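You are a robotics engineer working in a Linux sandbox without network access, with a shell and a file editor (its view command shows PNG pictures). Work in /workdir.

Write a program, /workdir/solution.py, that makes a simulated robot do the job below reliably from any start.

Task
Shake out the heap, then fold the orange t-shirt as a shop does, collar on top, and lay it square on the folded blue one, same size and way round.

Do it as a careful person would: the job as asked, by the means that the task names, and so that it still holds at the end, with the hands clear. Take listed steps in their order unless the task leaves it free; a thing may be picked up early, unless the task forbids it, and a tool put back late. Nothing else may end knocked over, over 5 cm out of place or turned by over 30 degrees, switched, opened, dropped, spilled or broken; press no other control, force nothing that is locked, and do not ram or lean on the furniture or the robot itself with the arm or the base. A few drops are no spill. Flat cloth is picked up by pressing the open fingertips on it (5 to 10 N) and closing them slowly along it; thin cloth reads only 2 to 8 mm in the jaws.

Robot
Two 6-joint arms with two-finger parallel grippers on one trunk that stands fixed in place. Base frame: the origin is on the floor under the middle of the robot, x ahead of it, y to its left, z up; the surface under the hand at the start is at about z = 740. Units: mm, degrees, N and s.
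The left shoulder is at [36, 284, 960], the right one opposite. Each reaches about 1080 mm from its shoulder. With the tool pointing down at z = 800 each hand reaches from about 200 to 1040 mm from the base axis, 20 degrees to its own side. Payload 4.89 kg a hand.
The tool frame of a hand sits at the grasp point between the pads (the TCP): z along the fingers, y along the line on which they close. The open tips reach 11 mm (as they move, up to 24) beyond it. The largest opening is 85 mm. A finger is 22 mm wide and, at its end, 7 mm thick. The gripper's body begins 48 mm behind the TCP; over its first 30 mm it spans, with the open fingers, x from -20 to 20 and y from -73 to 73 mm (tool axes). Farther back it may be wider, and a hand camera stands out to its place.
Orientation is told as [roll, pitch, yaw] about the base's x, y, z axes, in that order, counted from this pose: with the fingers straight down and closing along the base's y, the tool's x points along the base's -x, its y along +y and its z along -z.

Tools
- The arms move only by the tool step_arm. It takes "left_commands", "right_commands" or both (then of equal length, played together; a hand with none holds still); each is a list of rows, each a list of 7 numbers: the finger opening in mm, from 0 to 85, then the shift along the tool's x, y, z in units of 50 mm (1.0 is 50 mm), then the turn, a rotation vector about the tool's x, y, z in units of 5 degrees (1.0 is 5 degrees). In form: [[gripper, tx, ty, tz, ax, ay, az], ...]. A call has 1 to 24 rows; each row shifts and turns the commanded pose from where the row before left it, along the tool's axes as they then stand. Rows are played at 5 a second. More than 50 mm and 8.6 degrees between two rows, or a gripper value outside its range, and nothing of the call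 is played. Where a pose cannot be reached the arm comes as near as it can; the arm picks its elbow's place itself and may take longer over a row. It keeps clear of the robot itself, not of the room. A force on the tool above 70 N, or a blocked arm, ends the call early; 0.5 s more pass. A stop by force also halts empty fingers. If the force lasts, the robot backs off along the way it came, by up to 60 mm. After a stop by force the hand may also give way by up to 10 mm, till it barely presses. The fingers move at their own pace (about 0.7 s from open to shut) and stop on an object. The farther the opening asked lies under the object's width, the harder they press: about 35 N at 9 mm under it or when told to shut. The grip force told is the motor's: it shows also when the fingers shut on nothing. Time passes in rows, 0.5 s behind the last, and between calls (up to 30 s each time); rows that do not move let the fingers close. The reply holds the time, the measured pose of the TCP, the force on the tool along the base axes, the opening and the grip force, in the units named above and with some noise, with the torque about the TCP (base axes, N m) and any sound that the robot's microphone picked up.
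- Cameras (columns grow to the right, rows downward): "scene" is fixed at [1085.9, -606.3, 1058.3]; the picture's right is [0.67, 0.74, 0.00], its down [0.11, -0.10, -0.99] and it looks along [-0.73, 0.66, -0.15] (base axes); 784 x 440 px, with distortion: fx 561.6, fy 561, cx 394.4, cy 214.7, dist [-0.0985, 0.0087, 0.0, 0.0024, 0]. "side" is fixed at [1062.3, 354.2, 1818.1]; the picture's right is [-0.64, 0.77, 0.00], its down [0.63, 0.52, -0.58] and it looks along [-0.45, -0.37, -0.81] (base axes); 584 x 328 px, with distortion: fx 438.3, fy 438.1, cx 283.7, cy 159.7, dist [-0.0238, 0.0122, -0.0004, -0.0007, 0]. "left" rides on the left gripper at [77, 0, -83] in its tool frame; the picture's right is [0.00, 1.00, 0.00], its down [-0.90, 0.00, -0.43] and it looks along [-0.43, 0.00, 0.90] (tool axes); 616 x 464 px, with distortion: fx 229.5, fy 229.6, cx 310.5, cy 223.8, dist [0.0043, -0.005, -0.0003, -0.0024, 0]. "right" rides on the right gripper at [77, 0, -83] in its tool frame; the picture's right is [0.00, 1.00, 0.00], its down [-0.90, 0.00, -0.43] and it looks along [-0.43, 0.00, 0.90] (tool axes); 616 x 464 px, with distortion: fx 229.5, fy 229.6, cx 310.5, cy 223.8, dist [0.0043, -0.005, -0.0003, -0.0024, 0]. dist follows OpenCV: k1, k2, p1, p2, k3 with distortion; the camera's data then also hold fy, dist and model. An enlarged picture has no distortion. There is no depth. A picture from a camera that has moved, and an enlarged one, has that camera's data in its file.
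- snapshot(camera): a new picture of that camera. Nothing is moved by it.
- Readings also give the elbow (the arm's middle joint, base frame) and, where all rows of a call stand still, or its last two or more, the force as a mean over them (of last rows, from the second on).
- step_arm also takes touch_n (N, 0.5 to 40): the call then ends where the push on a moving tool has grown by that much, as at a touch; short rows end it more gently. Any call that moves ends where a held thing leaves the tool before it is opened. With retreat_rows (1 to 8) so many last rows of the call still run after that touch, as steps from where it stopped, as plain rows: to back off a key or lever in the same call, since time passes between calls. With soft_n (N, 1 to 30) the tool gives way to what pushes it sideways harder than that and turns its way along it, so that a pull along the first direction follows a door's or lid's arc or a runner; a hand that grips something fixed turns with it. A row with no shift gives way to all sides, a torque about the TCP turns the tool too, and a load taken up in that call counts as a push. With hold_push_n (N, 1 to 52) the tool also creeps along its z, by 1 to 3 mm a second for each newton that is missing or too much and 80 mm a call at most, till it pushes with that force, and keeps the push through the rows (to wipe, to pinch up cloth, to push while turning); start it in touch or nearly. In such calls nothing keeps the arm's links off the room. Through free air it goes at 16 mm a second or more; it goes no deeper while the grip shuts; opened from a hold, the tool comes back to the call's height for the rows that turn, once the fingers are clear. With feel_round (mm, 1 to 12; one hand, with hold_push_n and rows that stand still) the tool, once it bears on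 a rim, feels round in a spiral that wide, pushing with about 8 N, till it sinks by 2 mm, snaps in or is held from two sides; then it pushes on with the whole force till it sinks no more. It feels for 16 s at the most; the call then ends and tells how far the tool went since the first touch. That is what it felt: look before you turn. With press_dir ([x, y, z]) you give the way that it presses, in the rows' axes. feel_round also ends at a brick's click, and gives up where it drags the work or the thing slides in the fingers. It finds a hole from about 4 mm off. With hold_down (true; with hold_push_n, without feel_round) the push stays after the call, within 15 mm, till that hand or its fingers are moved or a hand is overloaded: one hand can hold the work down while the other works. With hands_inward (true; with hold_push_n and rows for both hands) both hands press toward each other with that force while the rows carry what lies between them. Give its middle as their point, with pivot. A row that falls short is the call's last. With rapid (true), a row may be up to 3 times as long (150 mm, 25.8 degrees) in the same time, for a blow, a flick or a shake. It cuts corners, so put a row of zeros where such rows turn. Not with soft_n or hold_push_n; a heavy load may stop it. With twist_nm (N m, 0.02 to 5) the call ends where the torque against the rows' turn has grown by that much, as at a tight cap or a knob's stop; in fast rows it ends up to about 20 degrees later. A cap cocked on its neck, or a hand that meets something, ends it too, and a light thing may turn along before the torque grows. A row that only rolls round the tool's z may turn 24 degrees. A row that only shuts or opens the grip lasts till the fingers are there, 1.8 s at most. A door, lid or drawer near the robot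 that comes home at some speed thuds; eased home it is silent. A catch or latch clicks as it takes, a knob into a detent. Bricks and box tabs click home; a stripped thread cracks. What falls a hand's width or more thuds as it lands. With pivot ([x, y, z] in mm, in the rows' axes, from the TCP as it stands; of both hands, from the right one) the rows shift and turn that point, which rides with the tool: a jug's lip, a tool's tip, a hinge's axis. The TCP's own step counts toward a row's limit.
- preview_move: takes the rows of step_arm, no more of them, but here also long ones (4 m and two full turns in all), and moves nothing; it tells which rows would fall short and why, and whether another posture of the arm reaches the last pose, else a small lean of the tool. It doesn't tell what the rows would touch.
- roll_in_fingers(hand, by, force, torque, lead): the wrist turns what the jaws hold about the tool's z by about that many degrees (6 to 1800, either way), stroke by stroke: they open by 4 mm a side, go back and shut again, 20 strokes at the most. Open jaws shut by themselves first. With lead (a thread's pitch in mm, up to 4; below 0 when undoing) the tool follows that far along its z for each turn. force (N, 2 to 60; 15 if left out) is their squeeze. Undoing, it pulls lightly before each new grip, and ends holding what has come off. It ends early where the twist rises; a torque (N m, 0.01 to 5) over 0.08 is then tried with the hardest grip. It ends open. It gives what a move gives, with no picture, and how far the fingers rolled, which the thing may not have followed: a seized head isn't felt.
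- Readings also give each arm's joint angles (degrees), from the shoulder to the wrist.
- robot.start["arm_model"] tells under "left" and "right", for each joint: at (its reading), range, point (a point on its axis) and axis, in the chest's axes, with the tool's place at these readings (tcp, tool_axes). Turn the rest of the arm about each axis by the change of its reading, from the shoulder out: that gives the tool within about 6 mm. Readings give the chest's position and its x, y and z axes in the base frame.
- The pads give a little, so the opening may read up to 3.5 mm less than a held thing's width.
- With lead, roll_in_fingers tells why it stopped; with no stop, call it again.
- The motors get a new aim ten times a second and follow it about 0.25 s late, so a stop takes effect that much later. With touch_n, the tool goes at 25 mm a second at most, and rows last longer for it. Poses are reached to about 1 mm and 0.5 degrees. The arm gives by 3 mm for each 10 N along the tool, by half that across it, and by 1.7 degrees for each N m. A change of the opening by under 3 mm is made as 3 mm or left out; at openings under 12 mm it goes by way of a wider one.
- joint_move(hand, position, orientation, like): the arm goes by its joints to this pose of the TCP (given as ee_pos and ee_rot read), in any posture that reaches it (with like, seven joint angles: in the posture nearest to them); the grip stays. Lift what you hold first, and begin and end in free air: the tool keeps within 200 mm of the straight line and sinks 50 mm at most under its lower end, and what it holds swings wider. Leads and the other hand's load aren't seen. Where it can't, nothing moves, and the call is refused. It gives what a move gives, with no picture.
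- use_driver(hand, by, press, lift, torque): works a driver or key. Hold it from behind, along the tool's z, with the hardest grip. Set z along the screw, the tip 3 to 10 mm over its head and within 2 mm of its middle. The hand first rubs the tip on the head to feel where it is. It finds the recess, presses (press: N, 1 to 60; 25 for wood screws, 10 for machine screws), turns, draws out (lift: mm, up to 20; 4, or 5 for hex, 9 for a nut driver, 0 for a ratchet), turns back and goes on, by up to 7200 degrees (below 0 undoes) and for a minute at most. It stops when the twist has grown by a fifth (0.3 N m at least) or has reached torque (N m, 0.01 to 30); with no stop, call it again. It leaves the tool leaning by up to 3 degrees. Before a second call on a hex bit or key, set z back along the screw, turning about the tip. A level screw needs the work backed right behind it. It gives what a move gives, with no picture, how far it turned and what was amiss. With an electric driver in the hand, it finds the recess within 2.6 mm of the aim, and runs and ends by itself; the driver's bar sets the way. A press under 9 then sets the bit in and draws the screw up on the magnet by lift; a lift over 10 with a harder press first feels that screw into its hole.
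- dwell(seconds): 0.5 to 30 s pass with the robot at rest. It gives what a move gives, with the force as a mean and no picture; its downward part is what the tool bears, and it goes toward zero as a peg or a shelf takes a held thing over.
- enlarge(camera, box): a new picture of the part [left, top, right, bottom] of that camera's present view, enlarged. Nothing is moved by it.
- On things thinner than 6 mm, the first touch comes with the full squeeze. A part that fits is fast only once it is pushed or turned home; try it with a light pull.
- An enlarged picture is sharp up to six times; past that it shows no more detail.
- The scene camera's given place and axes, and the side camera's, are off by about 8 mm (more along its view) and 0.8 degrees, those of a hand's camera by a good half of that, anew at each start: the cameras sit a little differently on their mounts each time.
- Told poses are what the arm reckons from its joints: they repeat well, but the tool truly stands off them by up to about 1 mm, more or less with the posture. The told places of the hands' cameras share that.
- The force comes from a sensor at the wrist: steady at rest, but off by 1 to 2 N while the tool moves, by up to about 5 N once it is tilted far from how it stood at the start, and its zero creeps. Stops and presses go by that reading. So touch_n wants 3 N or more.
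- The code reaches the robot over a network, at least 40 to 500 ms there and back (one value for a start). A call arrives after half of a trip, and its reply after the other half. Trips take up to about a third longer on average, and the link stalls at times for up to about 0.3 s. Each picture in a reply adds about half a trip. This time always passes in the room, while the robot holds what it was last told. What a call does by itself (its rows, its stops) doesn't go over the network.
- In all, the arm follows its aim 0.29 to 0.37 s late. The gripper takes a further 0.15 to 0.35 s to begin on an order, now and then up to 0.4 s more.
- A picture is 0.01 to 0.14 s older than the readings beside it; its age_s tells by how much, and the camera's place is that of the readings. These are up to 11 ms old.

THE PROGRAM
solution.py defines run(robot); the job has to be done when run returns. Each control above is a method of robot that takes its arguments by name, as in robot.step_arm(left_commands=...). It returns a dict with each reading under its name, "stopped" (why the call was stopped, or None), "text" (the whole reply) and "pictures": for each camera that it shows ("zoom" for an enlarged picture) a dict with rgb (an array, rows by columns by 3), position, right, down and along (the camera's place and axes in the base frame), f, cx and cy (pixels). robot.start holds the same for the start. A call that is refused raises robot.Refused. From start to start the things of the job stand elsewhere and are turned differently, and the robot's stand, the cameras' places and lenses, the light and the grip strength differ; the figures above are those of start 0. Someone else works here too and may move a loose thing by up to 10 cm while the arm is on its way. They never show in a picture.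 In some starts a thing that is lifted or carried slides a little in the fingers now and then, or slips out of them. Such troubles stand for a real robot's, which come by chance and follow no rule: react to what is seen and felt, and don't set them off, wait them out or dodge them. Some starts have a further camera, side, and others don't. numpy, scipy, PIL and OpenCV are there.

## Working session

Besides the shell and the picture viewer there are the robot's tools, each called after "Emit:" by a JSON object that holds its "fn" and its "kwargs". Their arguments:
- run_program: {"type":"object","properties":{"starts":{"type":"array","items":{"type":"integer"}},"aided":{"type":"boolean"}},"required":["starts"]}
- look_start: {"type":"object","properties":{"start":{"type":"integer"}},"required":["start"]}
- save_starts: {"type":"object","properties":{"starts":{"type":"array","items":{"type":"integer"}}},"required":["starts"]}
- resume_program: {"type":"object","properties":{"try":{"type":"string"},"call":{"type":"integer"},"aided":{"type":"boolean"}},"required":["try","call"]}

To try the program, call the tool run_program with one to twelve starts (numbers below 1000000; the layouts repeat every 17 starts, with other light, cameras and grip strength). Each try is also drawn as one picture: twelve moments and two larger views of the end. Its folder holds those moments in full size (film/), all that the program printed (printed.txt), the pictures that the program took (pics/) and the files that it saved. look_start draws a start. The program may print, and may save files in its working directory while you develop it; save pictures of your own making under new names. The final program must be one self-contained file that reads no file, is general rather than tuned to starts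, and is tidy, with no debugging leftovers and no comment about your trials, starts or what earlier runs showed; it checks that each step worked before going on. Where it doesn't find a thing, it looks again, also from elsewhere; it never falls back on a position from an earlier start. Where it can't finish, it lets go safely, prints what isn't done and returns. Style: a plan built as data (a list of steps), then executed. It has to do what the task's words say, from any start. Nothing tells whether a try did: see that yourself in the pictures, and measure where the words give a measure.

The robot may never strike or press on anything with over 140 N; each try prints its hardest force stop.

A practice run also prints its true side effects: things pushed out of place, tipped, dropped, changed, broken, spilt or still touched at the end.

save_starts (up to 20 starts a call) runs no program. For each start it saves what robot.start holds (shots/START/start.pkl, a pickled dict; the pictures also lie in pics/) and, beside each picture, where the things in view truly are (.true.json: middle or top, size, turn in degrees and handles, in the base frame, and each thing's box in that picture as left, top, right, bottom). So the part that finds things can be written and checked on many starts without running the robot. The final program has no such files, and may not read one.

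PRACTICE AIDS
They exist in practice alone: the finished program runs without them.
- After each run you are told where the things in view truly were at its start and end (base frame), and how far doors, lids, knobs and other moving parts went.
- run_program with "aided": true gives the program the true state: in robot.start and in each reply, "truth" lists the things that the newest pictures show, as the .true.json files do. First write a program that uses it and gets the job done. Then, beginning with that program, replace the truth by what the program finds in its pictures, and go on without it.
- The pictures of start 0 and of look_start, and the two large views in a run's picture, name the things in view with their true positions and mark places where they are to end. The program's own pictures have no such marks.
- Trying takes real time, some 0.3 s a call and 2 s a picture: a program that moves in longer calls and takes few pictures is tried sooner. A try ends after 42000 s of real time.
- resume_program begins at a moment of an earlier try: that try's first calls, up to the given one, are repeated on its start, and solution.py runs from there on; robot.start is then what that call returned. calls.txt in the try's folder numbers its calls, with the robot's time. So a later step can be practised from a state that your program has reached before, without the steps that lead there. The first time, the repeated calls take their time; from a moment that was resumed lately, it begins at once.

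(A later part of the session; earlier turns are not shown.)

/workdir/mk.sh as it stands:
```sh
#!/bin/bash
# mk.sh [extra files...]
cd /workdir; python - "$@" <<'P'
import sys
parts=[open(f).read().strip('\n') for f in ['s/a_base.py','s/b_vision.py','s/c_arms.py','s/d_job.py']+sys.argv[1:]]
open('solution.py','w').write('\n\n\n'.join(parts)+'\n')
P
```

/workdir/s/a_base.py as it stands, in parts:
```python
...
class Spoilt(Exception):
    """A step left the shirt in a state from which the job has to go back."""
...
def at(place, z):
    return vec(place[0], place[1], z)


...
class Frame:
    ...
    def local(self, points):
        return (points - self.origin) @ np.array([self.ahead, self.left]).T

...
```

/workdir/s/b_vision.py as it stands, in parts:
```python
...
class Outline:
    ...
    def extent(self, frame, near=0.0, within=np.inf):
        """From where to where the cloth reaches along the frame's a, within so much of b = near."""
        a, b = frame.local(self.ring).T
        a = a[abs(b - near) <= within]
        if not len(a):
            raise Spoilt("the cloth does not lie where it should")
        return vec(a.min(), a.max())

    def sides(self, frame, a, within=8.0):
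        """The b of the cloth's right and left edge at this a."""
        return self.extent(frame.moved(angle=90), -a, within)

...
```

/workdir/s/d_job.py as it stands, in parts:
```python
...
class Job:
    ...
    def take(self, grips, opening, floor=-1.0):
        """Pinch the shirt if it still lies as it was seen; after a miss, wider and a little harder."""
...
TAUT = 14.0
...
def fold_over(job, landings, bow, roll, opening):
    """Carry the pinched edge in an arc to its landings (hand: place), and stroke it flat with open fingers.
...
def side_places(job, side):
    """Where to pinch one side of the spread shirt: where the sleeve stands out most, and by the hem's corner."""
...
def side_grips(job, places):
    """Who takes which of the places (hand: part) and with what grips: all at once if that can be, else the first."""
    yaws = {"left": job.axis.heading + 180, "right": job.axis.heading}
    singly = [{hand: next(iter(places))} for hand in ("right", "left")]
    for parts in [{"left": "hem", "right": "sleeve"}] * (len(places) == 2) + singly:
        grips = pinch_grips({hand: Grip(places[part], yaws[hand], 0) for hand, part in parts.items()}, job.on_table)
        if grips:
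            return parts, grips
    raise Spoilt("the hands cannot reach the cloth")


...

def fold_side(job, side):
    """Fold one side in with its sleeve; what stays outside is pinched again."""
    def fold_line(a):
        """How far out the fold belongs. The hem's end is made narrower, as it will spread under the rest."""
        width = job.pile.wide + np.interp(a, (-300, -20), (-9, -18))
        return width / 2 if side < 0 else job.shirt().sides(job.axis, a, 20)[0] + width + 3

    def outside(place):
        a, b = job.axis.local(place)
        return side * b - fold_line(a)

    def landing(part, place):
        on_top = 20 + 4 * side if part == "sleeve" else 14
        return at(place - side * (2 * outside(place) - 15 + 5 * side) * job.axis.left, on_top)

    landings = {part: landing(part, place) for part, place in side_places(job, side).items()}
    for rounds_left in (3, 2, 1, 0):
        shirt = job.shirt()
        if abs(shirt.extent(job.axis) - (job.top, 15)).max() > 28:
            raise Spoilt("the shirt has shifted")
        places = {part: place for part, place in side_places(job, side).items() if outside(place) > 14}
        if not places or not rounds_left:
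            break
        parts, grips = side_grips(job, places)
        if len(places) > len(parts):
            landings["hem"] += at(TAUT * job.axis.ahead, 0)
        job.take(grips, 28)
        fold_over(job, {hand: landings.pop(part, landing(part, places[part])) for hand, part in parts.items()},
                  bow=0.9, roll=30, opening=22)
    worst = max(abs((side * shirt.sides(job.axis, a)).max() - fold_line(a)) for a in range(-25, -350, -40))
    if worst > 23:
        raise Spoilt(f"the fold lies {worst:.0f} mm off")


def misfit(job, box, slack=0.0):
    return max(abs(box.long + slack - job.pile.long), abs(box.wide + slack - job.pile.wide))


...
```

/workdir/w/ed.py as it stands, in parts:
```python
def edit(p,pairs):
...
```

```bash
cd /workdir && cat w/dry2.py && cat w/ed.py && grep -h "parts" runs/015_start*/log.txt | cut -c1-200; grep -h "^STEP\|extent\|TROUBLE" runs/015_start21/log.txt | cut -c1-200
```

```text
# kinematic dry run with recorded pictures: dry2.py START...
import sys,pickle,json,glob,os,time
src=open('/workdir/solution.py').read()
IMS=[]
def one(s):
    G={}; exec(compile(src,'solution.py','exec'),G); globals().update({k:v for k,v in G.items() if not k.startswith('__')})
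    f=[f for f in sorted(glob.glob(f'/workdir/runs/0*_start{s}/survey.pkl'))][-1]; d=pickle.load(open(f,'rb'))
    shots=d if isinstance(d,list) else [(h,d['start']['pictures'][h]) for h in SIDE]+[(h,v[h]) for v in d['views'] for h in SIDE]
    st=pickle.load(open(f'/workdir/shots/{s%17}/start.pkl','rb')); T={}; st['pictures'].update(shots[:2])
    for f in glob.glob(f'/workdir/shots/{s%17}/pics/*.true.json'):
        for t in json.load(open(f))['things']: T[t['name']]=t
    B=T.get('folded blue t-shirt'); O=T['orange t-shirt']
    L=[dict(p,position=np.array(p['position'])-740*UP) for p in pickle.load(open('/workdir/runs/010_start3/looks.pkl','rb'))]
    def moved(p,A,Bf):
        R=turned((Bf.heading-A.heading)*UP); q=dict(p,position=R@(p['position']-at(A.origin,0))+at(Bf.origin,0))
        for k in ('right','down','along'): q[k]=R@np.array(p[k])
        return q
    class R:
        start=st
        class Refused(Exception): pass
        def __init__(s):
            s.r=dict(st); s.t=0; s.n=0; s.q=list(shots[2:]); s.stage=s.look=0; s.bad={}
            s.p={h:(np.array(st[h+'_ee_pos']),Rotation.from_euler('xyz',st[h+'_ee_rot'],degrees=True).as_matrix()@tool(0)) for h in SIDE}
        def step_arm(s,rapid=False,touch_n=None,**kw):
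            n=len(kw['left_commands']); assert 0<n<=24; stop=None
            for i in range(n):
                for h in s.p:
                    r=np.array(kw[h+'_commands'][i]); p,Q=s.p[h]; k=3 if rapid else 1
                    assert np.linalg.norm(r[1:4])<=k and np.linalg.norm(r[4:])*5<=8.6*k,r
                    s.p[h]=(p+Q@r[1:4]*50,Q@turned(r[4:]*5)); s.r[h+'_grip_width']=max(r[0],3.)
                tp={h:(p+24*Q[:,2]-740*UP,Q) for h,(p,Q) in s.p.items()}
                g=gap(tp); S=[stretch(h,*tp[h]) for h in tp]
                if g<30 or max(S)>812 or min(S)<168 or not all(reaches(h,*tp[h]) or stretch(h,*tp[h])>800 for h in tp): s.bad.setdefault((s.stage,s.n),[]).append((round(g),round(min(S)),round(max(S))))
                s.t+=.2
                if touch_n==6 and min(tp[h][0][2] for h in tp)<0 or touch_n==3.5 and length(tp['left'][0]-tp['right'][0])>430: stop='touch'; break
            s.t+=.7; s.n+=1
            for h,(p,Q) in s.p.items():
                s.r[h+'_ee_pos']=p.tolist(); s.r[h+'_ee_rot']=Rotation.from_matrix(Q@tool(0)).as_euler('xyz',degrees=True).tolist()
            s.r.update(time_s=round(s.t,1),stopped=stop,text=''); return dict(s.r)
        def snapshot(s,camera):
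            s.t+=.3
            if s.q: h,p=s.q.pop(0); assert h==camera; return {'pictures':{camera:p}}
            return {'pictures':{camera:dict(st['pictures'][camera],position=[5000,0,0])}}
        def enlarge(s,camera,box): s.t+=.3; return {'pictures':{'zoom':st['pictures'][camera]}}
    rob=R(); J=[]
    rel=Arms.release
    def release(self,*a): rel(self,*a); rob.stage+=1; rob.look=min(rob.look+1,rob.cap)
    def cap(k,st):
        def f(job,*a): rob.cap=k; st.action(job,*a)
        return st._replace(action=f)
    G['PLAN']=[cap(k,st) for k,st in zip((0,1,2,2,3,4,5,6,6),PLAN)]
    Arms.release=release
    def measure_pile(job,middle):
        nonlocal B; B=B or dict(centre=middle.round().tolist(),yaw=-134)
        if 0: print('  find blue',middle.round(),B['centre'],'table',round(job.arms.table,1),{h:e.round(1).tolist() for h,e in job.eyes.errors.items()})
        J.append(job); pics(job.eyes,middle,440,2); job.pile=Box(Frame(B['centre'],B['yaw']+90),229,189); job.pile_top=50
    Job.measure_pile=measure_pile
    pics=Eyes.pictures
    oc=np.array(O['own_corners'])[:,:2]
    def pictures(self,middle,height,count=1):
        pics(self,middle,height,count); job=J[0]; i=rob.stage=rob.look
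        if i==0: print('  heap',middle.round(),O['centre'],'work',job.work.origin,job.work.heading,'awk',round(awkwardness(job.work))); return [moved(L[0],Frame((581,33),heading(vec(82,-187))),Frame(oc[3],heading(oc[2]-oc[3])))]
        if i==6: return [moved(L[6],Frame((465,240),-1),job.pile.frame)]
        return [moved(L[i],Frame((590,-140),45),job.work)]
    Eyes.pictures=pictures
    G['MOST_SETBACKS']=0
    take=Job.take
    def take_(job,grips,*a):
        if rob.stage in (2,4,5): print('   ',rob.stage,grips and {h:(round(length(g.place-SHOULDER[h][:2])),round(wrap(g.yaw-job.work.heading)),g.pitch) for h,g in grips.items()},end='')
        take(job,grips,*a)
    Job.take=take_
    wf=G['work_frame']
    def work_frame(view,free,pile):
        F=wf(view,free,pile); ms=J[0].eyes.maps(0); rgb=sum(m.redrawn(m.picture,0)[0]*m.seen[...,None] for m in ms)/np.maximum(sum(m.seen*1 for m in ms),1)[...,None]
        rgb=rgb.astype('u1'); rgb[(free>0)&(free<8)|(abs(beside(pile,view.places))<3)]=(255,0,0)
        for q in FOOTPRINT: cv2.circle(rgb,tuple(((F.point(*q)-view.corner)/5).astype(int).tolist()),2,(0,0,255),-1)
        im=np.ascontiguousarray(rgb.transpose(1,0,2)[::-1,::-1][40:320,20:320]); cv2.putText(im,str(s),(2,14),0,.5,(255,255,0),1); IMS.append(im); return F
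    G['work_frame']=work_frame
    t0=time.time(); print(s); G['run'](rob); print('  done',round(rob.t),rob.n,'cpu',round(time.time()-t0),{k:(len(v),min(v)) for k,v in rob.bad.items()})
for s in sys.argv[1:]: one(int(s))
IMS+=[IMS[0]*0]*(-len(IMS)%4); cv2.imwrite('/workdir/w/o.jpg',np.vstack([np.hstack(IMS[i:i+4]) for i in range(0,len(IMS),4)])[:,:,::-1])
def edit(p,pairs):
    s=open(p).read()
    for a,b in pairs:
        if isinstance(a,tuple):
            i=s.index(a[0]); j=s.index(a[1],i); s=s[:i]+b+s[j:]
        else:
            assert a in s,a; s=s.replace(a,b)
    open(p,'w').write(s)
   parts {'right': 'sleeve'} {'right': (array([-297., -191.]), 44, 0)}
   parts {'right': 'hem'} {'right': (array([ -65., -143.]), 44, 0)}
   parts {'left': 'hem', 'right': 'sleeve'} {'left': (array([-22., 163.]), 224, 0), 'right': (array([-304.,  225.]), 44, 0)}
   parts {'right': 'sleeve'} {'right': (array([-300., -218.]), 46, 0)}
   parts {'right': 'hem'} {'right': (array([ -46., -139.]), 46, 0)}
   parts {'left': 'hem', 'right': 'sleeve'} {'left': (array([-23., 157.]), 226, 0), 'right': (array([-296.,  221.]), 46, 0)}
   parts {'right': 'hem'} {'right': (array([ -18., -151.]), 42, 0)}
   parts {'right': 'sleeve'} {'right': (array([-287., -218.]), 42, 0)}
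   parts {'left': 'hem', 'right': 'sleeve'} {'left': (array([-26., 139.]), 222, 0), 'right': (array([-284.,  186.]), 42, 0)}
   parts {'right': 'hem'} {'right': (array([-69., 314.]), 42, 0)}
   parts {'right': 'hem'} {'right': (array([ -27., -146.]), 44, 0)}
   parts {'right': 'sleeve'} {'right': (array([-282., -194.]), 44, 0)}
   parts {'left': 'hem', 'right': 'sleeve'} {'left': (array([-21., 140.]), 224, 0), 'right': (array([-302.,  230.]), 44, 0)}
   parts {'right': 'sleeve'} {'right': (array([-320., -218.]), 47, 0)}
   parts {'right': 'hem'} {'right': (array([ -29., -148.]), 47, 0)}
   parts {'left': 'hem', 'right': 'sleeve'} {'left': (array([-11., 141.]), 227, 0), 'right': (array([-299.,  222.]), 47, 0)}
STEP look round
STEP shake out the heap
STEP spread the shirt
  TROUBLE Spoilt the shirt does not lie flat
```

```bash
cd /workdir && cat w/looks.py w/fin.py w/res.py; cat s/z_state.py | cut -c1-300
```

```text
import sys,glob,pickle
exec(open('/workdir/s/a_base.py').read()); exec(open('/workdir/s/b_vision.py').read())
# usage: looks.py run size first last span [starts..]: one row per start; span 0 = fit
run=sys.argv[1]; N=int(sys.argv[2]); a,z=int(sys.argv[3]),int(sys.argv[4]); span=float(sys.argv[5]); only=sys.argv[6:]
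rows=[]
for d in sorted(glob.glob(f'/workdir/runs/{run}_*'),key=lambda d:int(d.split('start')[-1])):
    s=d.split('start')[-1]
    if only and s not in only: continue
    ims=[]
    L=[(i,p) for i,p in enumerate(pickle.load(open(d+'/looks.pkl','rb'))) if p.get('colour')!='blue']
    for i,p in L[a:z or None]:
        zz=740+p.get('z',10)
        v=TopView(p,vec(700,-100),800,zz,5.); m=largest(morph(v.orange,cv2.MORPH_OPEN,1))
        if not m.any(): m=v.seen
        q=v.places[m]; c=(q.min(0)+q.max(0))/2; sp=span or max(np.ptp(q,axis=0).max()*1.15,330)
        v=TopView(p,c,sp/2,zz,sp/N/1.5); rgb=v.redrawn(p,zz)[0].astype('u1')
        im=cv2.resize(np.ascontiguousarray(rgb.transpose(1,0,2)[::-1,::-1]),(N,N),interpolation=cv2.INTER_AREA)
        cv2.putText(im,f'{s}:{i}',(2,14),0,.5,(255,255,0),1); ims.append(im)
    if ims: rows.append(ims)
W=max(1,1600//N); rows=[r[i:i+W] for r in rows for i in range(0,len(r),W)]
n=max(map(len,rows)); rows=[r+[np.zeros((N,N,3),'u1')]*(n-len(r)) for r in rows]
img=np.hstack([np.vstack(r) for r in rows]) if n<len(rows) and len(rows)*N<=1900 and n<4 else np.vstack([np.hstack(r) for r in rows])
cv2.imwrite('/workdir/w/o.jpg',img[:,:,::-1],[1,90])
# fin.py RUN [starts]: the package before the transfer and on the pile, in the pile's frame, with true boxes
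import sys,glob,pickle,re,ast
exec(open('/workdir/s/a_base.py').read()); exec(open('/workdir/s/b_vision.py').read())
run=sys.argv[1]; only=sys.argv[2:]; cols=[]; N=264; S=330
def draw(p,F,z,boxes,txt):
    g=np.linspace(S/2,-S/2,N*2); A,B=np.meshgrid(g,g,indexing='ij'); xy=F.origin+A[...,None]*F.ahead+B[...,None]*F.left
    u,v=pixels(p,np.dstack([xy,np.full(A.shape,740+z)])); im=cv2.resize(cv2.remap(p['rgb'],u,v,cv2.INTER_LINEAR),(N,N),interpolation=cv2.INTER_AREA)
    for c,col in boxes: cv2.polylines(im,[((S/2-F.local(c))[:,::-1]*N/S*8).astype('i4')],True,col,1,cv2.LINE_AA,3)
    cv2.putText(im,txt,(2,14),0,.5,(255,255,0),1); return im
for d in sorted(glob.glob(f'/workdir/runs/{run}_*'),key=lambda d:int(d.split('start')[-1])):
    s=d.split('start')[-1]
    if only and s not in only: continue
    L=pickle.load(open(d+'/looks.pkl','rb')); step=None; rec={}; blue=None
    for l in open(d+'/log.txt'):
        if l.startswith('STEP'): step=l[5:].strip()
        if l.startswith('LOOK'):
            m=re.match(r'LOOK (\d+) (\w+) z (\S+).*box \[\s*(\S+)\s+(\S+)\s*\] (\S+) (\d+)x(\d+) (.*)',l); t=ast.literal_eval(m[9]) if m[9][0]=='{' else None
            e=(int(m[1]),Frame((float(m[4]),float(m[5])),float(m[6])),t,f'{m[7]}x{m[8]}')
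            if m[2]=='blue': blue=e
            elif 'square it up' not in rec or step=='square it up' and 'back' not in rec: rec[step]=e; rec['pile']=blue
            else: rec['back']=1
    if 'square it up' not in rec: continue
    b=rec['pile']; P=Frame(b[2]['centre'],b[2]['yaw']+90) if b[2] else b[1]
    nom=np.array([P.point(a*114.5,c*94.5) for a,c in((1,1),(1,-1),(-1,-1),(-1,1))]); col=[]
    for k,z in (('fold in the near side',8),('fold up the hem',15),('square it up',66)):
        if k not in rec: continue
        i,F,t,sz=rec[k]; bx=[]; msg=f'{s} {k[-8:]} seen {sz}'
        if k=='square it up': F=P; bx=[(nom,(0,255,255))]
        if t:
            c=np.array(t['corners'])[:,:2]; bx.append((c,(255,255,255))); q=F.local(c); e=np.linalg.norm(c-np.roll(c,1,0),axis=1)
            msg+=f" true {max(e):.0f}x{min(e):.0f} top {t['top_z']-740:.0f}"
            if k=='square it up': msg+=f" corners {q.round().astype(int).tolist()} own {F.local(np.array(t['own_corners'])[:,:2]).round().astype(int).tolist()} neck {F.local(np.array(t['neck'][:2])).round()}"
        print(msg)
        if k!='fold in the near side': col.append(draw(L[i],F,z,bx,s))
    cols.append(np.vstack(col))
cv2.imwrite('/workdir/w/o.jpg',np.hstack(cols)[:,:,::-1],[1,92])
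# res.py RUN START LOOK: state of an earlier try as a literal, for resume_program (LOOK: the look at the spread shirt)
import sys,pickle,re,base64,zlib
exec(open('/workdir/s/a_base.py').read()); exec(open('/workdir/s/b_vision.py').read())
d=f'/workdir/runs/{sys.argv[1]}_start{sys.argv[2]}'; shots=pickle.load(open(d+'/survey.pkl','rb')); e=mount_errors(shots)
l=[l for l in open(d+'/log.txt') if l.startswith('  table')][0]; n=[float(x) for x in re.findall(r'-?\d+\.?\d*',l)]
maps=[TopView(corrected(dict(p,clear_rows=258),e[h],n[0]),vec(700,-50),850,0,5.) for h,p in shots[2:]]
on=room(maps[0],table_top(maps)).clip(0,255).astype('u1')
p=pickle.load(open(d+'/looks.pkl','rb'))[int(sys.argv[3])]; p=dict(p,position=p['position']-740*UP)
v=TopView(p,vec(n[1],n[2]),400,3); o=Outline(v,v.orange); ax=o.hem()[0] if o.hem() else Frame(n[1:3],n[3])
open('/workdir/s/z_state.py','w').write(f'''import base64, zlib
def restore(robot):
    job = Job(robot); n = {n}
    job.arms.table = n[0]; job.arms.take_bearings(); job.eyes.errors = {{h: vec(*v) for h, v in {({h:v.round(3).tolist() for h,v in e.items()})}.items()}}
    job.work = Frame(n[1:3], n[3]); job.pile = Box(Frame(n[4:6], n[6]), n[7], n[8]); job.pile_top = n[9]
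    job.map = TopView.__new__(TopView); job.map.corner, job.map.cell = vec(700, -50) - 850, 5.0
    job.on_table = np.frombuffer(zlib.decompress(base64.b64decode({base64.b64encode(zlib.compress(on.tobytes(),9))})), 'u1').reshape({on.shape})
    job.axis = Frame({ax.origin.round(1).tolist()}, {ax.heading:.2f}); job.top = {o.extent(ax)[0]:.1f}
    job.expect(job.work.origin); job.by_the_cuffs = True
    return job
''')
print(n,ax.origin,ax.heading)
import base64, zlib
def restore(robot):
    job = Job(robot); n = [739.9150839902254, 630.0, -80.0, 55.0, 907.48895264, 297.70007324, -43.45433807373047, 226.8253631591797, 190.34002685546875, 49.5]
    job.arms.table = n[0]; job.arms.take_bearings(); job.eyes.errors = {h: vec(*v) for h, v in {'left': [5.457, 3.344, 3.697, -0.752, -0.243, 0.426], 'right': [5.629, 3.556, 3.019, 0.062, 0.342, 0.781]}.items()}
    job.work = Frame(n[1:3], n[3]); job.pile = Box(Frame(n[4:6], n[6]), n[7], n[8]); job.pile_top = n[9]
    job.map = TopView.__new__(TopView); job.map.corner, job.map.cell = vec(700, -50) - 850, 5.0
    job.on_table = np.frombuffer(zlib.decompress(base64.b64decode(b'eNrt3f+XTfUex/F+mWUtP5hlrWmtWC1ZS3JlkYRMNcZkSKghoZgmppgkhYSiFBUVFZIUKvpCokKlb1RUN92rLze3lG5u+qrvX3T7dpv2PucwZ+acfb7sz3uf8/6s/Xz9CY+13+fz2e/zee/PIYcQQgghhBBCCCGEEEIIIYQQQgghhBBCCCGEEEIIIYQQErIURIKDJGijxk4agSr2gLqgTQoLm4Aq+IA6oE2LipqC
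    job.axis = Frame([758.1, 97.7], 55.48); job.top = -435.9
    job.expect(job.work.origin); job.by_the_cuffs = True
    return job
```

```bash
cd /workdir && python - <<'E'
exec(open('w/ed.py').read())
edit('s/d_job.py',[
(('def fold_side(job, side):','def misfit(job'),'''def fold_side(job, side):
    """Fold one side in with its sleeve; what stays outside is pinched again."""
    def fold_line(a):
        """How far out the fold belongs. The hem's end is made narrower, as it will spread under the rest."""
        width = job.pile.wide + np.interp(a, (-300, -20), (-9, -18))
        return width / 2 if side < 0 else shirt.sides(job.axis, a, 20)[0] + width + 3

    def outside(place):
        a, b = job.axis.local(place)
        return side * b - fold_line(a)

    def landing(part, place):
        on_top = 20 + 4 * side if part == "sleeve" else 14
        return at(place - side * (2 * outside(place) - 15 + 5 * side) * job.axis.left, on_top)

    landings = {}
    for rounds_left in (3, 2, 1, 0):
        shirt = job.shirt()
        if abs(shirt.extent(job.axis) - (job.top, 15)).max() > 28:
            raise Spoilt("the shirt has shifted")
        places = {part: place for part, place in side_places(job, side).items() if outside(place) > 14}
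        if not places or not rounds_left:
            break
        landings = {part: landings.get(part, landing(part, place)) for part, place in places.items()}
        parts, grips = side_grips(job, places)
        if len(places) > len(parts):
            landings["hem"] += at(TAUT * job.axis.ahead, 0)
        job.take(grips, 28)
        fold_over(job, {hand: landings.pop(part) for hand, part in parts.items()}, bow=0.9, roll=30, opening=22)
    worst = max(abs((side * shirt.sides(job.axis, a)).max() - fold_line(a)) for a in range(-25, -350, -40))
    if worst > 23:
        raise Spoilt(f"the fold lies {worst:.0f} mm off")


''')])
E
./mk.sh && time python w/dry2.py 0 1 2 3 4 5 7 8 10 11 13 14 15 16 2>&1 | cut -c1-330
```

```text
0
  heap [746. -13.] [742.0, -9.0, 772.0] work [ 540. -130.] 45 awk 0
    2 {'left': (883, -179, 0), 'right': (569, 1, 0)}    4 {'left': (683, -91, 14), 'right': (784, 89, 14)}    5 {'left': (661, -92, 6), 'right': (590, 88, 16)}The shirt lies on the pile: 245 by 201 mm, its edges within 15 mm.
  done 117 51 cpu 10 {}
1
  heap [794.   1.] [781.0, 4.0, 772.0] work [590. -40.] 45 awk 0
    2 {'left': (876, -179, 0), 'right': (634, 1, 0)}    4 {'left': (688, -91, 14), 'right': (875, 89, 14)}    5 {'left': (635, -92, 6), 'right': (677, 88, 32)}The shirt lies on the pile: 245 by 201 mm, its edges within 15 mm.
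  done 116 51 cpu 10 {}
2
  heap [ 624. -129.] [621.0, -122.0, 772.0] work [ 530. -200.] 45 awk 27
    2 {'left': (918, 166, -4), 'right': (555, 1, 0)}    4 {'left': (714, -91, 14), 'right': (742, 89, 14)}    5 {'left': (708, -92, 6), 'right': (554, 88, 16)}The shirt lies on the pile: 245 by 201 mm, its edges within 15 mm.
  done 117 51 cpu 9 {(4, 39): (1, (22, 269, 614)), (4, 40): (1, (22, 269, 614)), (5, 47): (1, (59, 171, 424))}
3
  heap [627. -53.] [626.0, -50.0, 772.0] work [ 590. -170.] 55 awk 26
    2 {'left': (917, 166, -4), 'right': (654, 1, 0)}    4 {'left': (708, -91, 14), 'right': (804, 89, 14)}    5 {'left': (721, -92, 6), 'right': (628, 88, 16)}The shirt lies on the pile: 245 by 201 mm, its edges within 15 mm.
  done 116 51 cpu 13 {}
4
  heap [783. -70.] [776.0, -64.0, 772.0] work [ 690. -190.] 45 awk 74
    2 {'left': (1040, 121, -36), 'right': (715, 1, 0)}    4 {'left': (843, -91, 14), 'right': (892, 89, 10)}    5 {'left': (809, -92, 6), 'right': (709, 88, 16)}The shirt lies on the pile: 245 by 201 mm, its edges within 15 mm.
  done 117 51 cpu 12 {(2, 26): (1, (119, 480, 735)), (2, 27): (3, (97, 415, 707)), (2, 28): (7, (86, 422, 732)), (3, 29): (1, (86, 465, 751))}
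5
  heap [830. -91.] [826.0, -89.0, 772.0] work [630. -80.] 55 awk 17
    2 {'left': (904, -179, 0), 'right': (705, 1, 0)}    4 {'left': (701, -91, 14), 'right': (885, 89, 12)}    5 {'left': (687, -92, 6), 'right': (701, 88, 32)}The shirt lies on the pile: 245 by 201 mm, its edges within 15 mm.
  done 117 51 cpu 10 {}
7
  heap [ 772. -101.] [768.0, -96.0, 772.0] work [ 570. -100.] 45 awk 2
    2 {'left': (890, -179, 0), 'right': (602, 1, 0)}    4 {'left': (695, -91, 14), 'right': (825, 89, 14)}    5 {'left': (660, -92, 6), 'right': (631, 88, 18)}The shirt lies on the pile: 245 by 201 mm, its edges within 15 mm.
  done 117 51 cpu 10 {}
8
  heap [ 770. -102.] [767.0, -97.0, 772.0] work [ 600. -110.] 55 awk 12
    2 {'left': (893, -179, 0), 'right': (671, 1, 0)}    4 {'left': (687, -91, 14), 'right': (844, 89, 14)}    5 {'left': (685, -92, 6), 'right': (661, 88, 16)}The shirt lies on the pile: 245 by 201 mm, its edges within 15 mm.
  done 117 51 cpu 9 {}
10
  heap [556. -82.] [556.0, -78.0, 772.0] work [ 520. -160.] 45 awk 1
    2 {'left': (885, -179, 0), 'right': (546, 1, 0)}    4 {'left': (683, -91, 14), 'right': (752, 89, 14)}    5 {'left': (670, -92, -4), 'right': (559, 88, 16)}The shirt lies on the pile: 245 by 202 mm, its edges within 15 mm.
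  done 117 51 cpu 8 {}
11
  heap [ 605. -210.] [603.0, -207.0, 772.0] work [ 660. -300.] 45 awk 70
    2 {'right': (693, 1, 0)}    4 {'left': (878, -91, 14), 'right': (827, 89, 14)}    5 {'left': (867, -92, 6), 'right': (656, 88, 16)}The shirt lies on the pile: 245 by 201 mm, its edges within 15 mm.
  done 116 51 cpu 9 {(5, 48): (1, (59, 171, 301))}
13
  heap [ 682. -183.] [679.0, -181.0, 772.0] work [ 680. -290.] 45 awk 71
    2 {'right': (711, 1, 0)}    4 {'left': (888, -91, 14), 'right': (849, 89, 14)}    5 {'left': (873, -92, 6), 'right': (678, 88, 16)}The shirt lies on the pile: 244 by 202 mm, its edges within 15 mm.
  done 117 51 cpu 10 {}
14
  heap [570. -92.] [570.0, -87.0, 772.0] work [ 520. -160.] 45 awk 1
    2 {'left': (885, -179, 0), 'right': (546, 1, 0)}    4 {'left': (683, -91, 14), 'right': (752, 89, 14)}    5 {'left': (670, -92, -4), 'right': (559, 88, 16)}The shirt lies on the pile: 245 by 202 mm, its edges within 15 mm.
  done 117 51 cpu 10 {}
15
  heap [ 691. -357.] [688.0, -353.0, 772.0] work [ 700. -340.] 45 awk 101
    2 {'right': (739, 1, 0)}    4 {'left': (934, -91, 14), 'right': (856, 89, 14)}    5 {'left': (924, -92, 6), 'right': (692, 88, 16)}The shirt lies on the pile: 245 by 201 mm, its edges within 15 mm.
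  done 117 51 cpu 7 {(4, 39): (1, (58, 470, 807)), (4, 40): (1, (58, 470, 807))}
16
  heap [800.  16.] [790.0, 21.0, 772.0] work [610.   0.] 45 awk 3
    2 {'left': (875, -179, 0), 'right': (664, 1, 0)}    4 {'left': (693, -91, 14), 'right': (914, 89, -4)}    5 {'left': (627, -92, 6), 'right': (715, 88, 36)}The shirt lies on the pile: 245 by 201 mm, its edges within 15 mm.
  done 117 51 cpu 8 {}
real	2m18.892s
user	1m58.339s
sys	0m4.271s
```

```bash
cd /workdir && python - <<'E'
exec(open('w/ed.py').read())
edit('s/d_job.py',[
('''        if grips:
            return parts, grips
    raise Spoilt("the hands cannot reach the cloth")''','''        if grips and (len(grips) == 1 or all(g.pitch > -14 and abs(g.yaw - yaws[hand]) < 35 for hand, g in grips.items())):
            return parts, grips
    raise Spoilt("the hands cannot reach the cloth")''')])
E
./mk.sh && python w/dry2.py 4 2 2>&1 | cut -c1-330; ./mk.sh s/z_debug.py
```

```text
4
  heap [783. -70.] [776.0, -64.0, 772.0] work [ 690. -190.] 45 awk 74
    2 {'right': (715, 1, 0)}    4 {'left': (843, -91, 14), 'right': (892, 89, 10)}    5 {'left': (809, -92, 6), 'right': (709, 88, 16)}The shirt lies on the pile: 245 by 201 mm, its edges within 15 mm.
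  done 116 51 cpu 8 {}
2
  heap [ 624. -129.] [621.0, -122.0, 772.0] work [ 530. -200.] 45 awk 27
    2 {'left': (918, 166, -4), 'right': (555, 1, 0)}    4 {'left': (714, -91, 14), 'right': (742, 89, 14)}    5 {'left': (708, -92, 6), 'right': (554, 88, 16)}The shirt lies on the pile: 245 by 201 mm, its edges within 15 mm.
  done 117 51 cpu 8 {(4, 39): (1, (22, 269, 614)), (4, 40): (1, (22, 269, 614)), (5, 47): (1, (59, 171, 424))}
```

Emit:
{"fn": "run_program", "kwargs": {"starts": [4,6,10,12,15,16], "aided": true}}

```text
start 4: the program ran to its end; ended at 169 s after 89 calls; force stops 0; side effects: none; picture: runs/016_start4/film.png
truly, at the start (base frame, mm): orange t-shirt middle [776.0, -64.0, 772.0], its own corners (two of the hem, then the upper outer ends) [[698.0, -78.0, 741.0], [769.0, -62.0, 741.0], [836.0, -157.0, 741.0], [713.0, 6.0, 741.0]], the middle of its top edge [862.0, -77.0, 745.0], 20% lying open; folded blue t-shirt middle [581.0, 248.0, 779.0], turned -91.0 degrees; folded white t-shirt middle [591.0, 250.0, 758.0], turned -94.0 degrees; wicker mat middle [586.0, 252.0, 744.0], turned -92.0 degrees; coffee mill crank middle [1070.0, 496.0, 1023.0], turned to -0.0 degrees (shut 0.0, open 360.0)
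truly, at the end (base frame, mm): orange t-shirt middle [575.0, 255.0, 804.0], its own corners (two of the hem, then the upper outer ends) [[662.0, 290.0, 794.0], [650.0, 207.0, 798.0], [601.0, 281.0, 815.0], [602.0, 218.0, 799.0]], the middle of its top edge [692.0, 261.0, 791.0], 27% lying open
truly, parts that move: coffee mill crank turns from 0 (shut) to 360 (open) degrees: -0 at the start, -0 to -0 on the way, -0 at the end; odds and ends drawer slides from 0 (shut) to 435 (open) mm: 0 at the start, 0 to 0 on the way, 0 at the end; grounds drawer slides from 0 (shut) to 85 (open) mm: 0 at the start, 0 to 0 on the way, 0 at the end
The shirt lies on the pile: 231 by 192 mm, its edges within 7 mm.

start 6: the program ran to its end; ended at 144 s after 66 calls; force stops 0; side effects: none; picture: runs/016_start6/film.png
truly, at the start (base frame, mm): orange t-shirt middle [820.0, -109.0, 772.0], its own corners (two of the hem, then the upper outer ends) [[770.0, -47.0, 741.0], [819.0, -101.0, 741.0], [767.0, -206.0, 741.0], [851.0, -20.0, 741.0]], the middle of its top edge [849.0, -191.0, 745.0], 21% lying open; folded blue t-shirt middle [872.0, 254.0, 779.0], turned -137.0 degrees
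truly, at the end (base frame, mm): orange t-shirt middle [602.0, -103.0, 746.0], its own corners (two of the hem, then the upper outer ends) [[596.0, 159.0, 742.0], [856.0, -22.0, 742.0], [634.0, -264.0, 774.0], [354.0, -73.0, 745.0]], the middle of its top edge [574.0, -176.0, 742.0], 79% lying open
spread the shirt: the shirt does not lie flat
spread the shirt: the shirt does not lie flat
Not done: shake out the heap, spread the shirt, lay it face down, fold in the far side, fold in the near side, fold up the hem, lay it on the pile, square it up

start 10: the program ran to its end; ended at 171 s after 82 calls; force stops 0; side effects: none; picture: runs/016_start10/film.png
truly, at the start (base frame, mm): orange t-shirt middle [556.0, -78.0, 772.0], its own corners (two of the hem, then the upper outer ends) [[477.0, -65.0, 741.0], [550.0, -73.0, 741.0], [583.0, -185.0, 741.0], [518.0, 9.0, 741.0]], the middle of its top edge [633.0, -117.0, 745.0], 21% lying open; folded blue t-shirt middle [395.0, 245.0, 779.0], turned -89.0 degrees; folded white t-shirt middle [405.0, 249.0, 758.0], turned -91.0 degrees; wicker mat middle [400.0, 250.0, 744.0], turned -90.0 degrees; coffee mill crank middle [870.0, 496.0, 1023.0], turned to -0.0 degrees (shut 0.0, open 360.0)
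truly, at the end (base frame, mm): orange t-shirt middle [378.0, 240.0, 803.0], its own corners (two of the hem, then the upper outer ends) [[474.0, 291.0, 799.0], [467.0, 202.0, 799.0], [400.0, 254.0, 803.0], [399.0, 188.0, 806.0]], the middle of its top edge [491.0, 248.0, 792.0], 27% lying open
truly, parts that move: coffee mill crank turns from 0 (shut) to 360 (open) degrees: -0 at the start, -0 to -0 on the way, -0 at the end; odds and ends drawer slides from 0 (shut) to 435 (open) mm: 0 at the start, 0 to 0 on the way, 0 at the end; grounds drawer slides from 0 (shut) to 85 (open) mm: 0 at the start, 0 to 0 on the way, 0 at the end
The shirt lies on the pile: 231 by 194 mm, its edges within 10 mm.

start 12: the program ran to its end; ended at 156 s after 82 calls; force stops 0; side effects: none; picture: runs/016_start12/film.png
truly, at the start (base frame, mm): orange t-shirt middle [784.0, -49.0, 772.0], its own corners (two of the hem, then the upper outer ends) [[733.0, 11.0, 741.0], [783.0, -42.0, 741.0], [735.0, -148.0, 741.0], [813.0, 41.0, 741.0]], the middle of its top edge [817.0, -130.0, 745.0], 21% lying open; folded blue t-shirt middle [860.0, 323.0, 779.0], turned -130.0 degrees; folded white t-shirt middle [874.0, 319.0, 758.0], turned -133.0 degrees; wicker mat middle [867.0, 323.0, 744.0], turned -131.0 degrees
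truly, at the end (base frame, mm): orange t-shirt middle [848.0, 334.0, 805.0], its own corners (two of the hem, then the upper outer ends) [[949.0, 344.0, 793.0], [873.0, 278.0, 798.0], [877.0, 330.0, 821.0], [843.0, 298.0, 811.0]], the middle of its top edge [936.0, 251.0, 791.0], 30% lying open
truly, parts that move: coffee mill crank turns from 0 (shut) to 360 (open) degrees: -0 at the start, -0 to -0 on the way, -0 at the end; odds and ends drawer slides from 0 (shut) to 435 (open) mm: 0 at the start, 0 to 0 on the way, 0 at the end
The shirt lies on the pile: 231 by 208 mm, its edges within 16 mm.

start 15: the program ran to its end; ended at 164 s after 89 calls; force stops 0; side effects: none; picture: runs/016_start15/film.png
truly, at the start (base frame, mm): orange t-shirt middle [688.0, -353.0, 772.0], its own corners (two of the hem, then the upper outer ends) [[611.0, -372.0, 741.0], [681.0, -351.0, 741.0], [755.0, -441.0, 741.0], [620.0, -288.0, 741.0]], the middle of its top edge [775.0, -360.0, 745.0], 21% lying open; folded blue t-shirt middle [469.0, -59.0, 779.0], turned -93.0 degrees; folded white t-shirt middle [479.0, -59.0, 758.0], turned -95.0 degrees; wicker mat middle [474.0, -55.0, 744.0], turned -94.0 degrees
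truly, at the end (base frame, mm): orange t-shirt middle [465.0, -59.0, 803.0], its own corners (two of the hem, then the upper outer ends) [[549.0, -18.0, 798.0], [545.0, -113.0, 794.0], [477.0, -39.0, 814.0], [504.0, -104.0, 811.0]], the middle of its top edge [580.0, -63.0, 791.0], 29% lying open
truly, parts that move: coffee mill crank turns from 0 (shut) to 360 (open) degrees: -0 at the start, -0 to -0 on the way, -0 at the end; grounds drawer slides from 0 (shut) to 85 (open) mm: 0 at the start, 0 to 0 on the way, 0 at the end; odds and ends drawer slides from 0 (shut) to 435 (open) mm: 0 at the start, 0 to 0 on the way, 0 at the end
The shirt lies on the pile: 231 by 196 mm, its edges within 5 mm.

start 16: the program ran to its end; ended at 164 s after 82 calls; force stops 0; side effects: none; picture: runs/016_start16/film.png
truly, at the start (base frame, mm): orange t-shirt middle [790.0, 21.0, 772.0], its own corners (two of the hem, then the upper outer ends) [[728.0, 70.0, 741.0], [787.0, 28.0, 741.0], [761.0, -86.0, 741.0], [800.0, 115.0, 741.0]], the middle of its top edge [837.0, -52.0, 745.0], 21% lying open; folded blue t-shirt middle [877.0, 389.0, 779.0], turned -134.0 degrees; folded white t-shirt middle [887.0, 385.0, 758.0], turned -136.0 degrees; wicker mat middle [884.0, 389.0, 744.0], turned -135.0 degrees
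truly, at the end (base frame, mm): orange t-shirt middle [863.0, 405.0, 803.0], its own corners (two of the hem, then the upper outer ends) [[955.0, 386.0, 795.0], [878.0, 316.0, 799.0], [915.0, 392.0, 810.0], [857.0, 343.0, 805.0]], the middle of its top edge [947.0, 322.0, 791.0], 29% lying open
truly, parts that move: odds and ends drawer slides from 0 (shut) to 435 (open) mm: 0 at the start, 0 to 0 on the way, 0 at the end; coffee mill crank turns from 0 (shut) to 360 (open) degrees: -0 at the start, -0 to -0 on the way, -0 at the end; grounds drawer slides from 0 (shut) to 85 (open) mm: 0 at the start, 0 to 0 on the way, 0 at the end
The shirt lies on the pile: 237 by 202 mm, its edges within 13 mm.
```

```bash
cd /workdir; python w/fin.py 016 | cut -c1-260; grep -h "^STEP\|extent\|TROUBLE\|^LOOK" runs/016_start6/log.txt | cut -c1-130
```

```text
4 ear side seen 443x184 true 417x156 top 38
4  the hem seen 219x182 true 204x164 top 45
4 re it up seen 231x192 true 212x160 top 84 corners [[-106, 84], [-103, -76], [104, -82], [105, 95]] own [[80, 43], [70, -40], [19, 33], [22, -30]] neck [111.  15.]
10 ear side seen 441x185 true 407x155 top 44
10  the hem seen 218x187 true 197x160 top 35
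10 re it up seen 231x194 true 206x168 top 84 corners [[-118, 80], [-115, -90], [91, -91], [86, 78]] own [[80, 45], [71, -44], [5, 9], [3, -57]] neck [96.  1.]
12 ear side seen 434x195 true 418x160 top 41
12  the hem seen 226x191 true 203x170 top 50
12 re it up seen 231x208 true 213x182 top 91 corners [[-108, 91], [-110, -92], [103, -92], [92, 90]] own [[55, 73], [39, -26], [9, 16], [3, -30]] neck [105.  -6.]
15 ear side seen 438x183 true 423x149 top 42
15  the hem seen 217x185 true 196x171 top 37
15 re it up seen 231x196 true 210x172 top 84 corners [[-109, 79], [-99, -92], [111, -85], [96, 100]] own [[78, 45], [79, -50], [7, 20], [37, -43]] neck [111.   2.]
16 ear side seen 442x184 true 434x137 top 36
16  the hem seen 227x185 true 225x138 top 52
16 re it up seen 237x202 true 211x163 top 83 corners [[-123, 86], [-123, -77], [87, -97], [81, 91]] own [[58, 52], [51, -52], [25, 29], [18, -47]] neck [97.  0.]
STEP look round
LOOK 0 blue z 44.0 area 35613 print 0 whole True box [870.9 258.7] -46.9 216x179 {'centre': [872.0, 254.0, 779.0], 'yaw': -137.0}
STEP shake out the heap
LOOK 1 orange z 3.0 area 30835 print 21 whole True box [ 828.9 -111.5] 75.0 242x178 {'centre': [820.0, -109.0, 772.0], 'corners': 
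LOOK 2 orange z 3.0 area 101850 print 0 whole True box [ 585.5 -134.6] -36.9 490x300 {'centre': [561.0, -174.0, 746.0], 'corners':
STEP spread the shirt
LOOK 3 orange z 3.0 area 135885 print 3 whole True box [ 596.2 -100. ] -34.5 460x422 {'centre': [593.0, -102.0, 745.0], 'corners':
  TROUBLE Spoilt the shirt does not lie flat
STEP shake out the heap
LOOK 4 orange z 3.0 area 135944 print 2 whole True box [ 596.4 -100. ] -34.5 460x423 {'centre': [593.0, -102.0, 745.0], 'corners':
LOOK 5 orange z 3.0 area 103229 print 0 whole True box [ 562.2 -136.8] -33.7 492x302 {'centre': [529.0, -166.0, 746.0], 'corners':
STEP spread the shirt
LOOK 6 orange z 3.0 area 117288 print 1 whole True box [603.2 -53.7] 145.3 412x355 {'centre': [602.0, -103.0, 746.0], 'corners': [
  TROUBLE Spoilt the shirt does not lie flat
```

View /workdir/w/o.jpg

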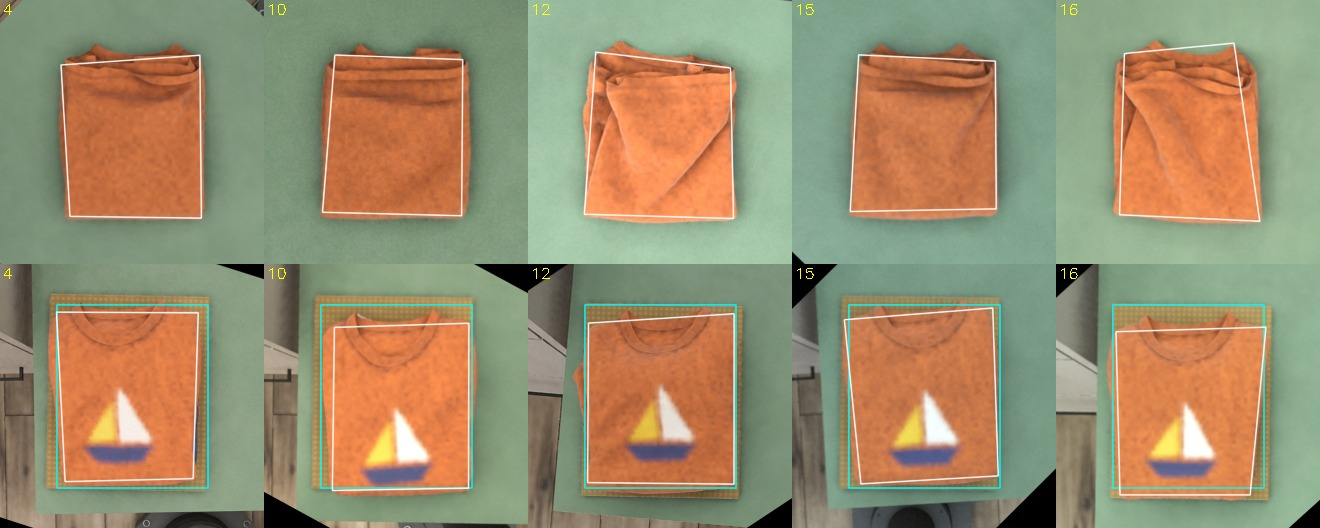

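```bash
cd /workdir && python w/looks.py 016 260 1 7 560 6 12 16 && cp w/o.jpg w/o1.jpg; ls runs/016_start12/film | tail -5; grep -h "extent" runs/016_start*/log.txt
```

```text
07_103s.png
08_117s.png
09_131s.png
10_147s.png
11_156s.png
  extent [-425.    4.] [[-164.0, 158.0], [-161.0, 161.0], [-154.0, 165.0], [-223.0, 254.0], [-186.0, 187.0]]
  extent [-422.   11.] [[-96.0, 151.0], [-97.0, 156.0], [-92.0, 161.0], [-91.0, 251.0], [-89.0, 175.0]]
  extent [-422.   21.] [[-91.0, 88.0], [-92.0, 91.0], [-89.0, 90.0], [-88.0, 94.0], [-85.0, 94.0]]
  extent [-421.    9.] [[-161.0, 158.0], [-156.0, 161.0], [-151.0, 168.0], [-212.0, 247.0], [-168.0, 181.0]]
  extent [-420.   18.] [[-88.0, 149.0], [-91.0, 155.0], [-90.0, 163.0], [-88.0, 244.0], [-84.0, 170.0]]
  extent [-418.   20.] [[-81.0, 85.0], [-87.0, 91.0], [-87.0, 97.0], [-86.0, 103.0], [-82.0, 105.0]]
  extent [-426.    4.] [[-158.0, 160.0], [-160.0, 161.0], [-159.0, 162.0], [-226.0, 234.0], [-193.0, 188.0]]
  extent [-419.   21.] [[-79.0, 167.0], [-85.0, 163.0], [-92.0, 161.0], [-92.0, 233.0], [-90.0, 186.0]]
  extent [-420.   20.] [[-79.0, 90.0], [-85.0, 93.0], [-90.0, 93.0], [-92.0, 90.0], [-89.0, 90.0]]
  extent [-425.    3.] [[-160.0, 160.0], [-157.0, 164.0], [-152.0, 167.0], [-232.0, 231.0], [-193.0, 186.0]]
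  extent [-423.   14.] [[-95.0, 152.0], [-97.0, 155.0], [-99.0, 161.0], [-98.0, 231.0], [-97.0, 178.0]]
  extent [-421.   20.] [[-90.0, 84.0], [-94.0, 86.0], [-97.0, 85.0], [-97.0, 83.0], [-96.0, 85.0]]
  extent [-426.    5.] [[-162.0, 159.0], [-160.0, 161.0], [-156.0, 166.0], [-225.0, 223.0], [-190.0, 181.0]]
  extent [-421.   22.] [[-89.0, 163.0], [-95.0, 164.0], [-97.0, 165.0], [-100.0, 222.0], [-97.0, 179.0]]
  extent [-419.   24.] [[-86.0, 86.0], [-92.0, 86.0], [-95.0, 84.0], [-98.0, 83.0], [-96.0, 85.0]]
```

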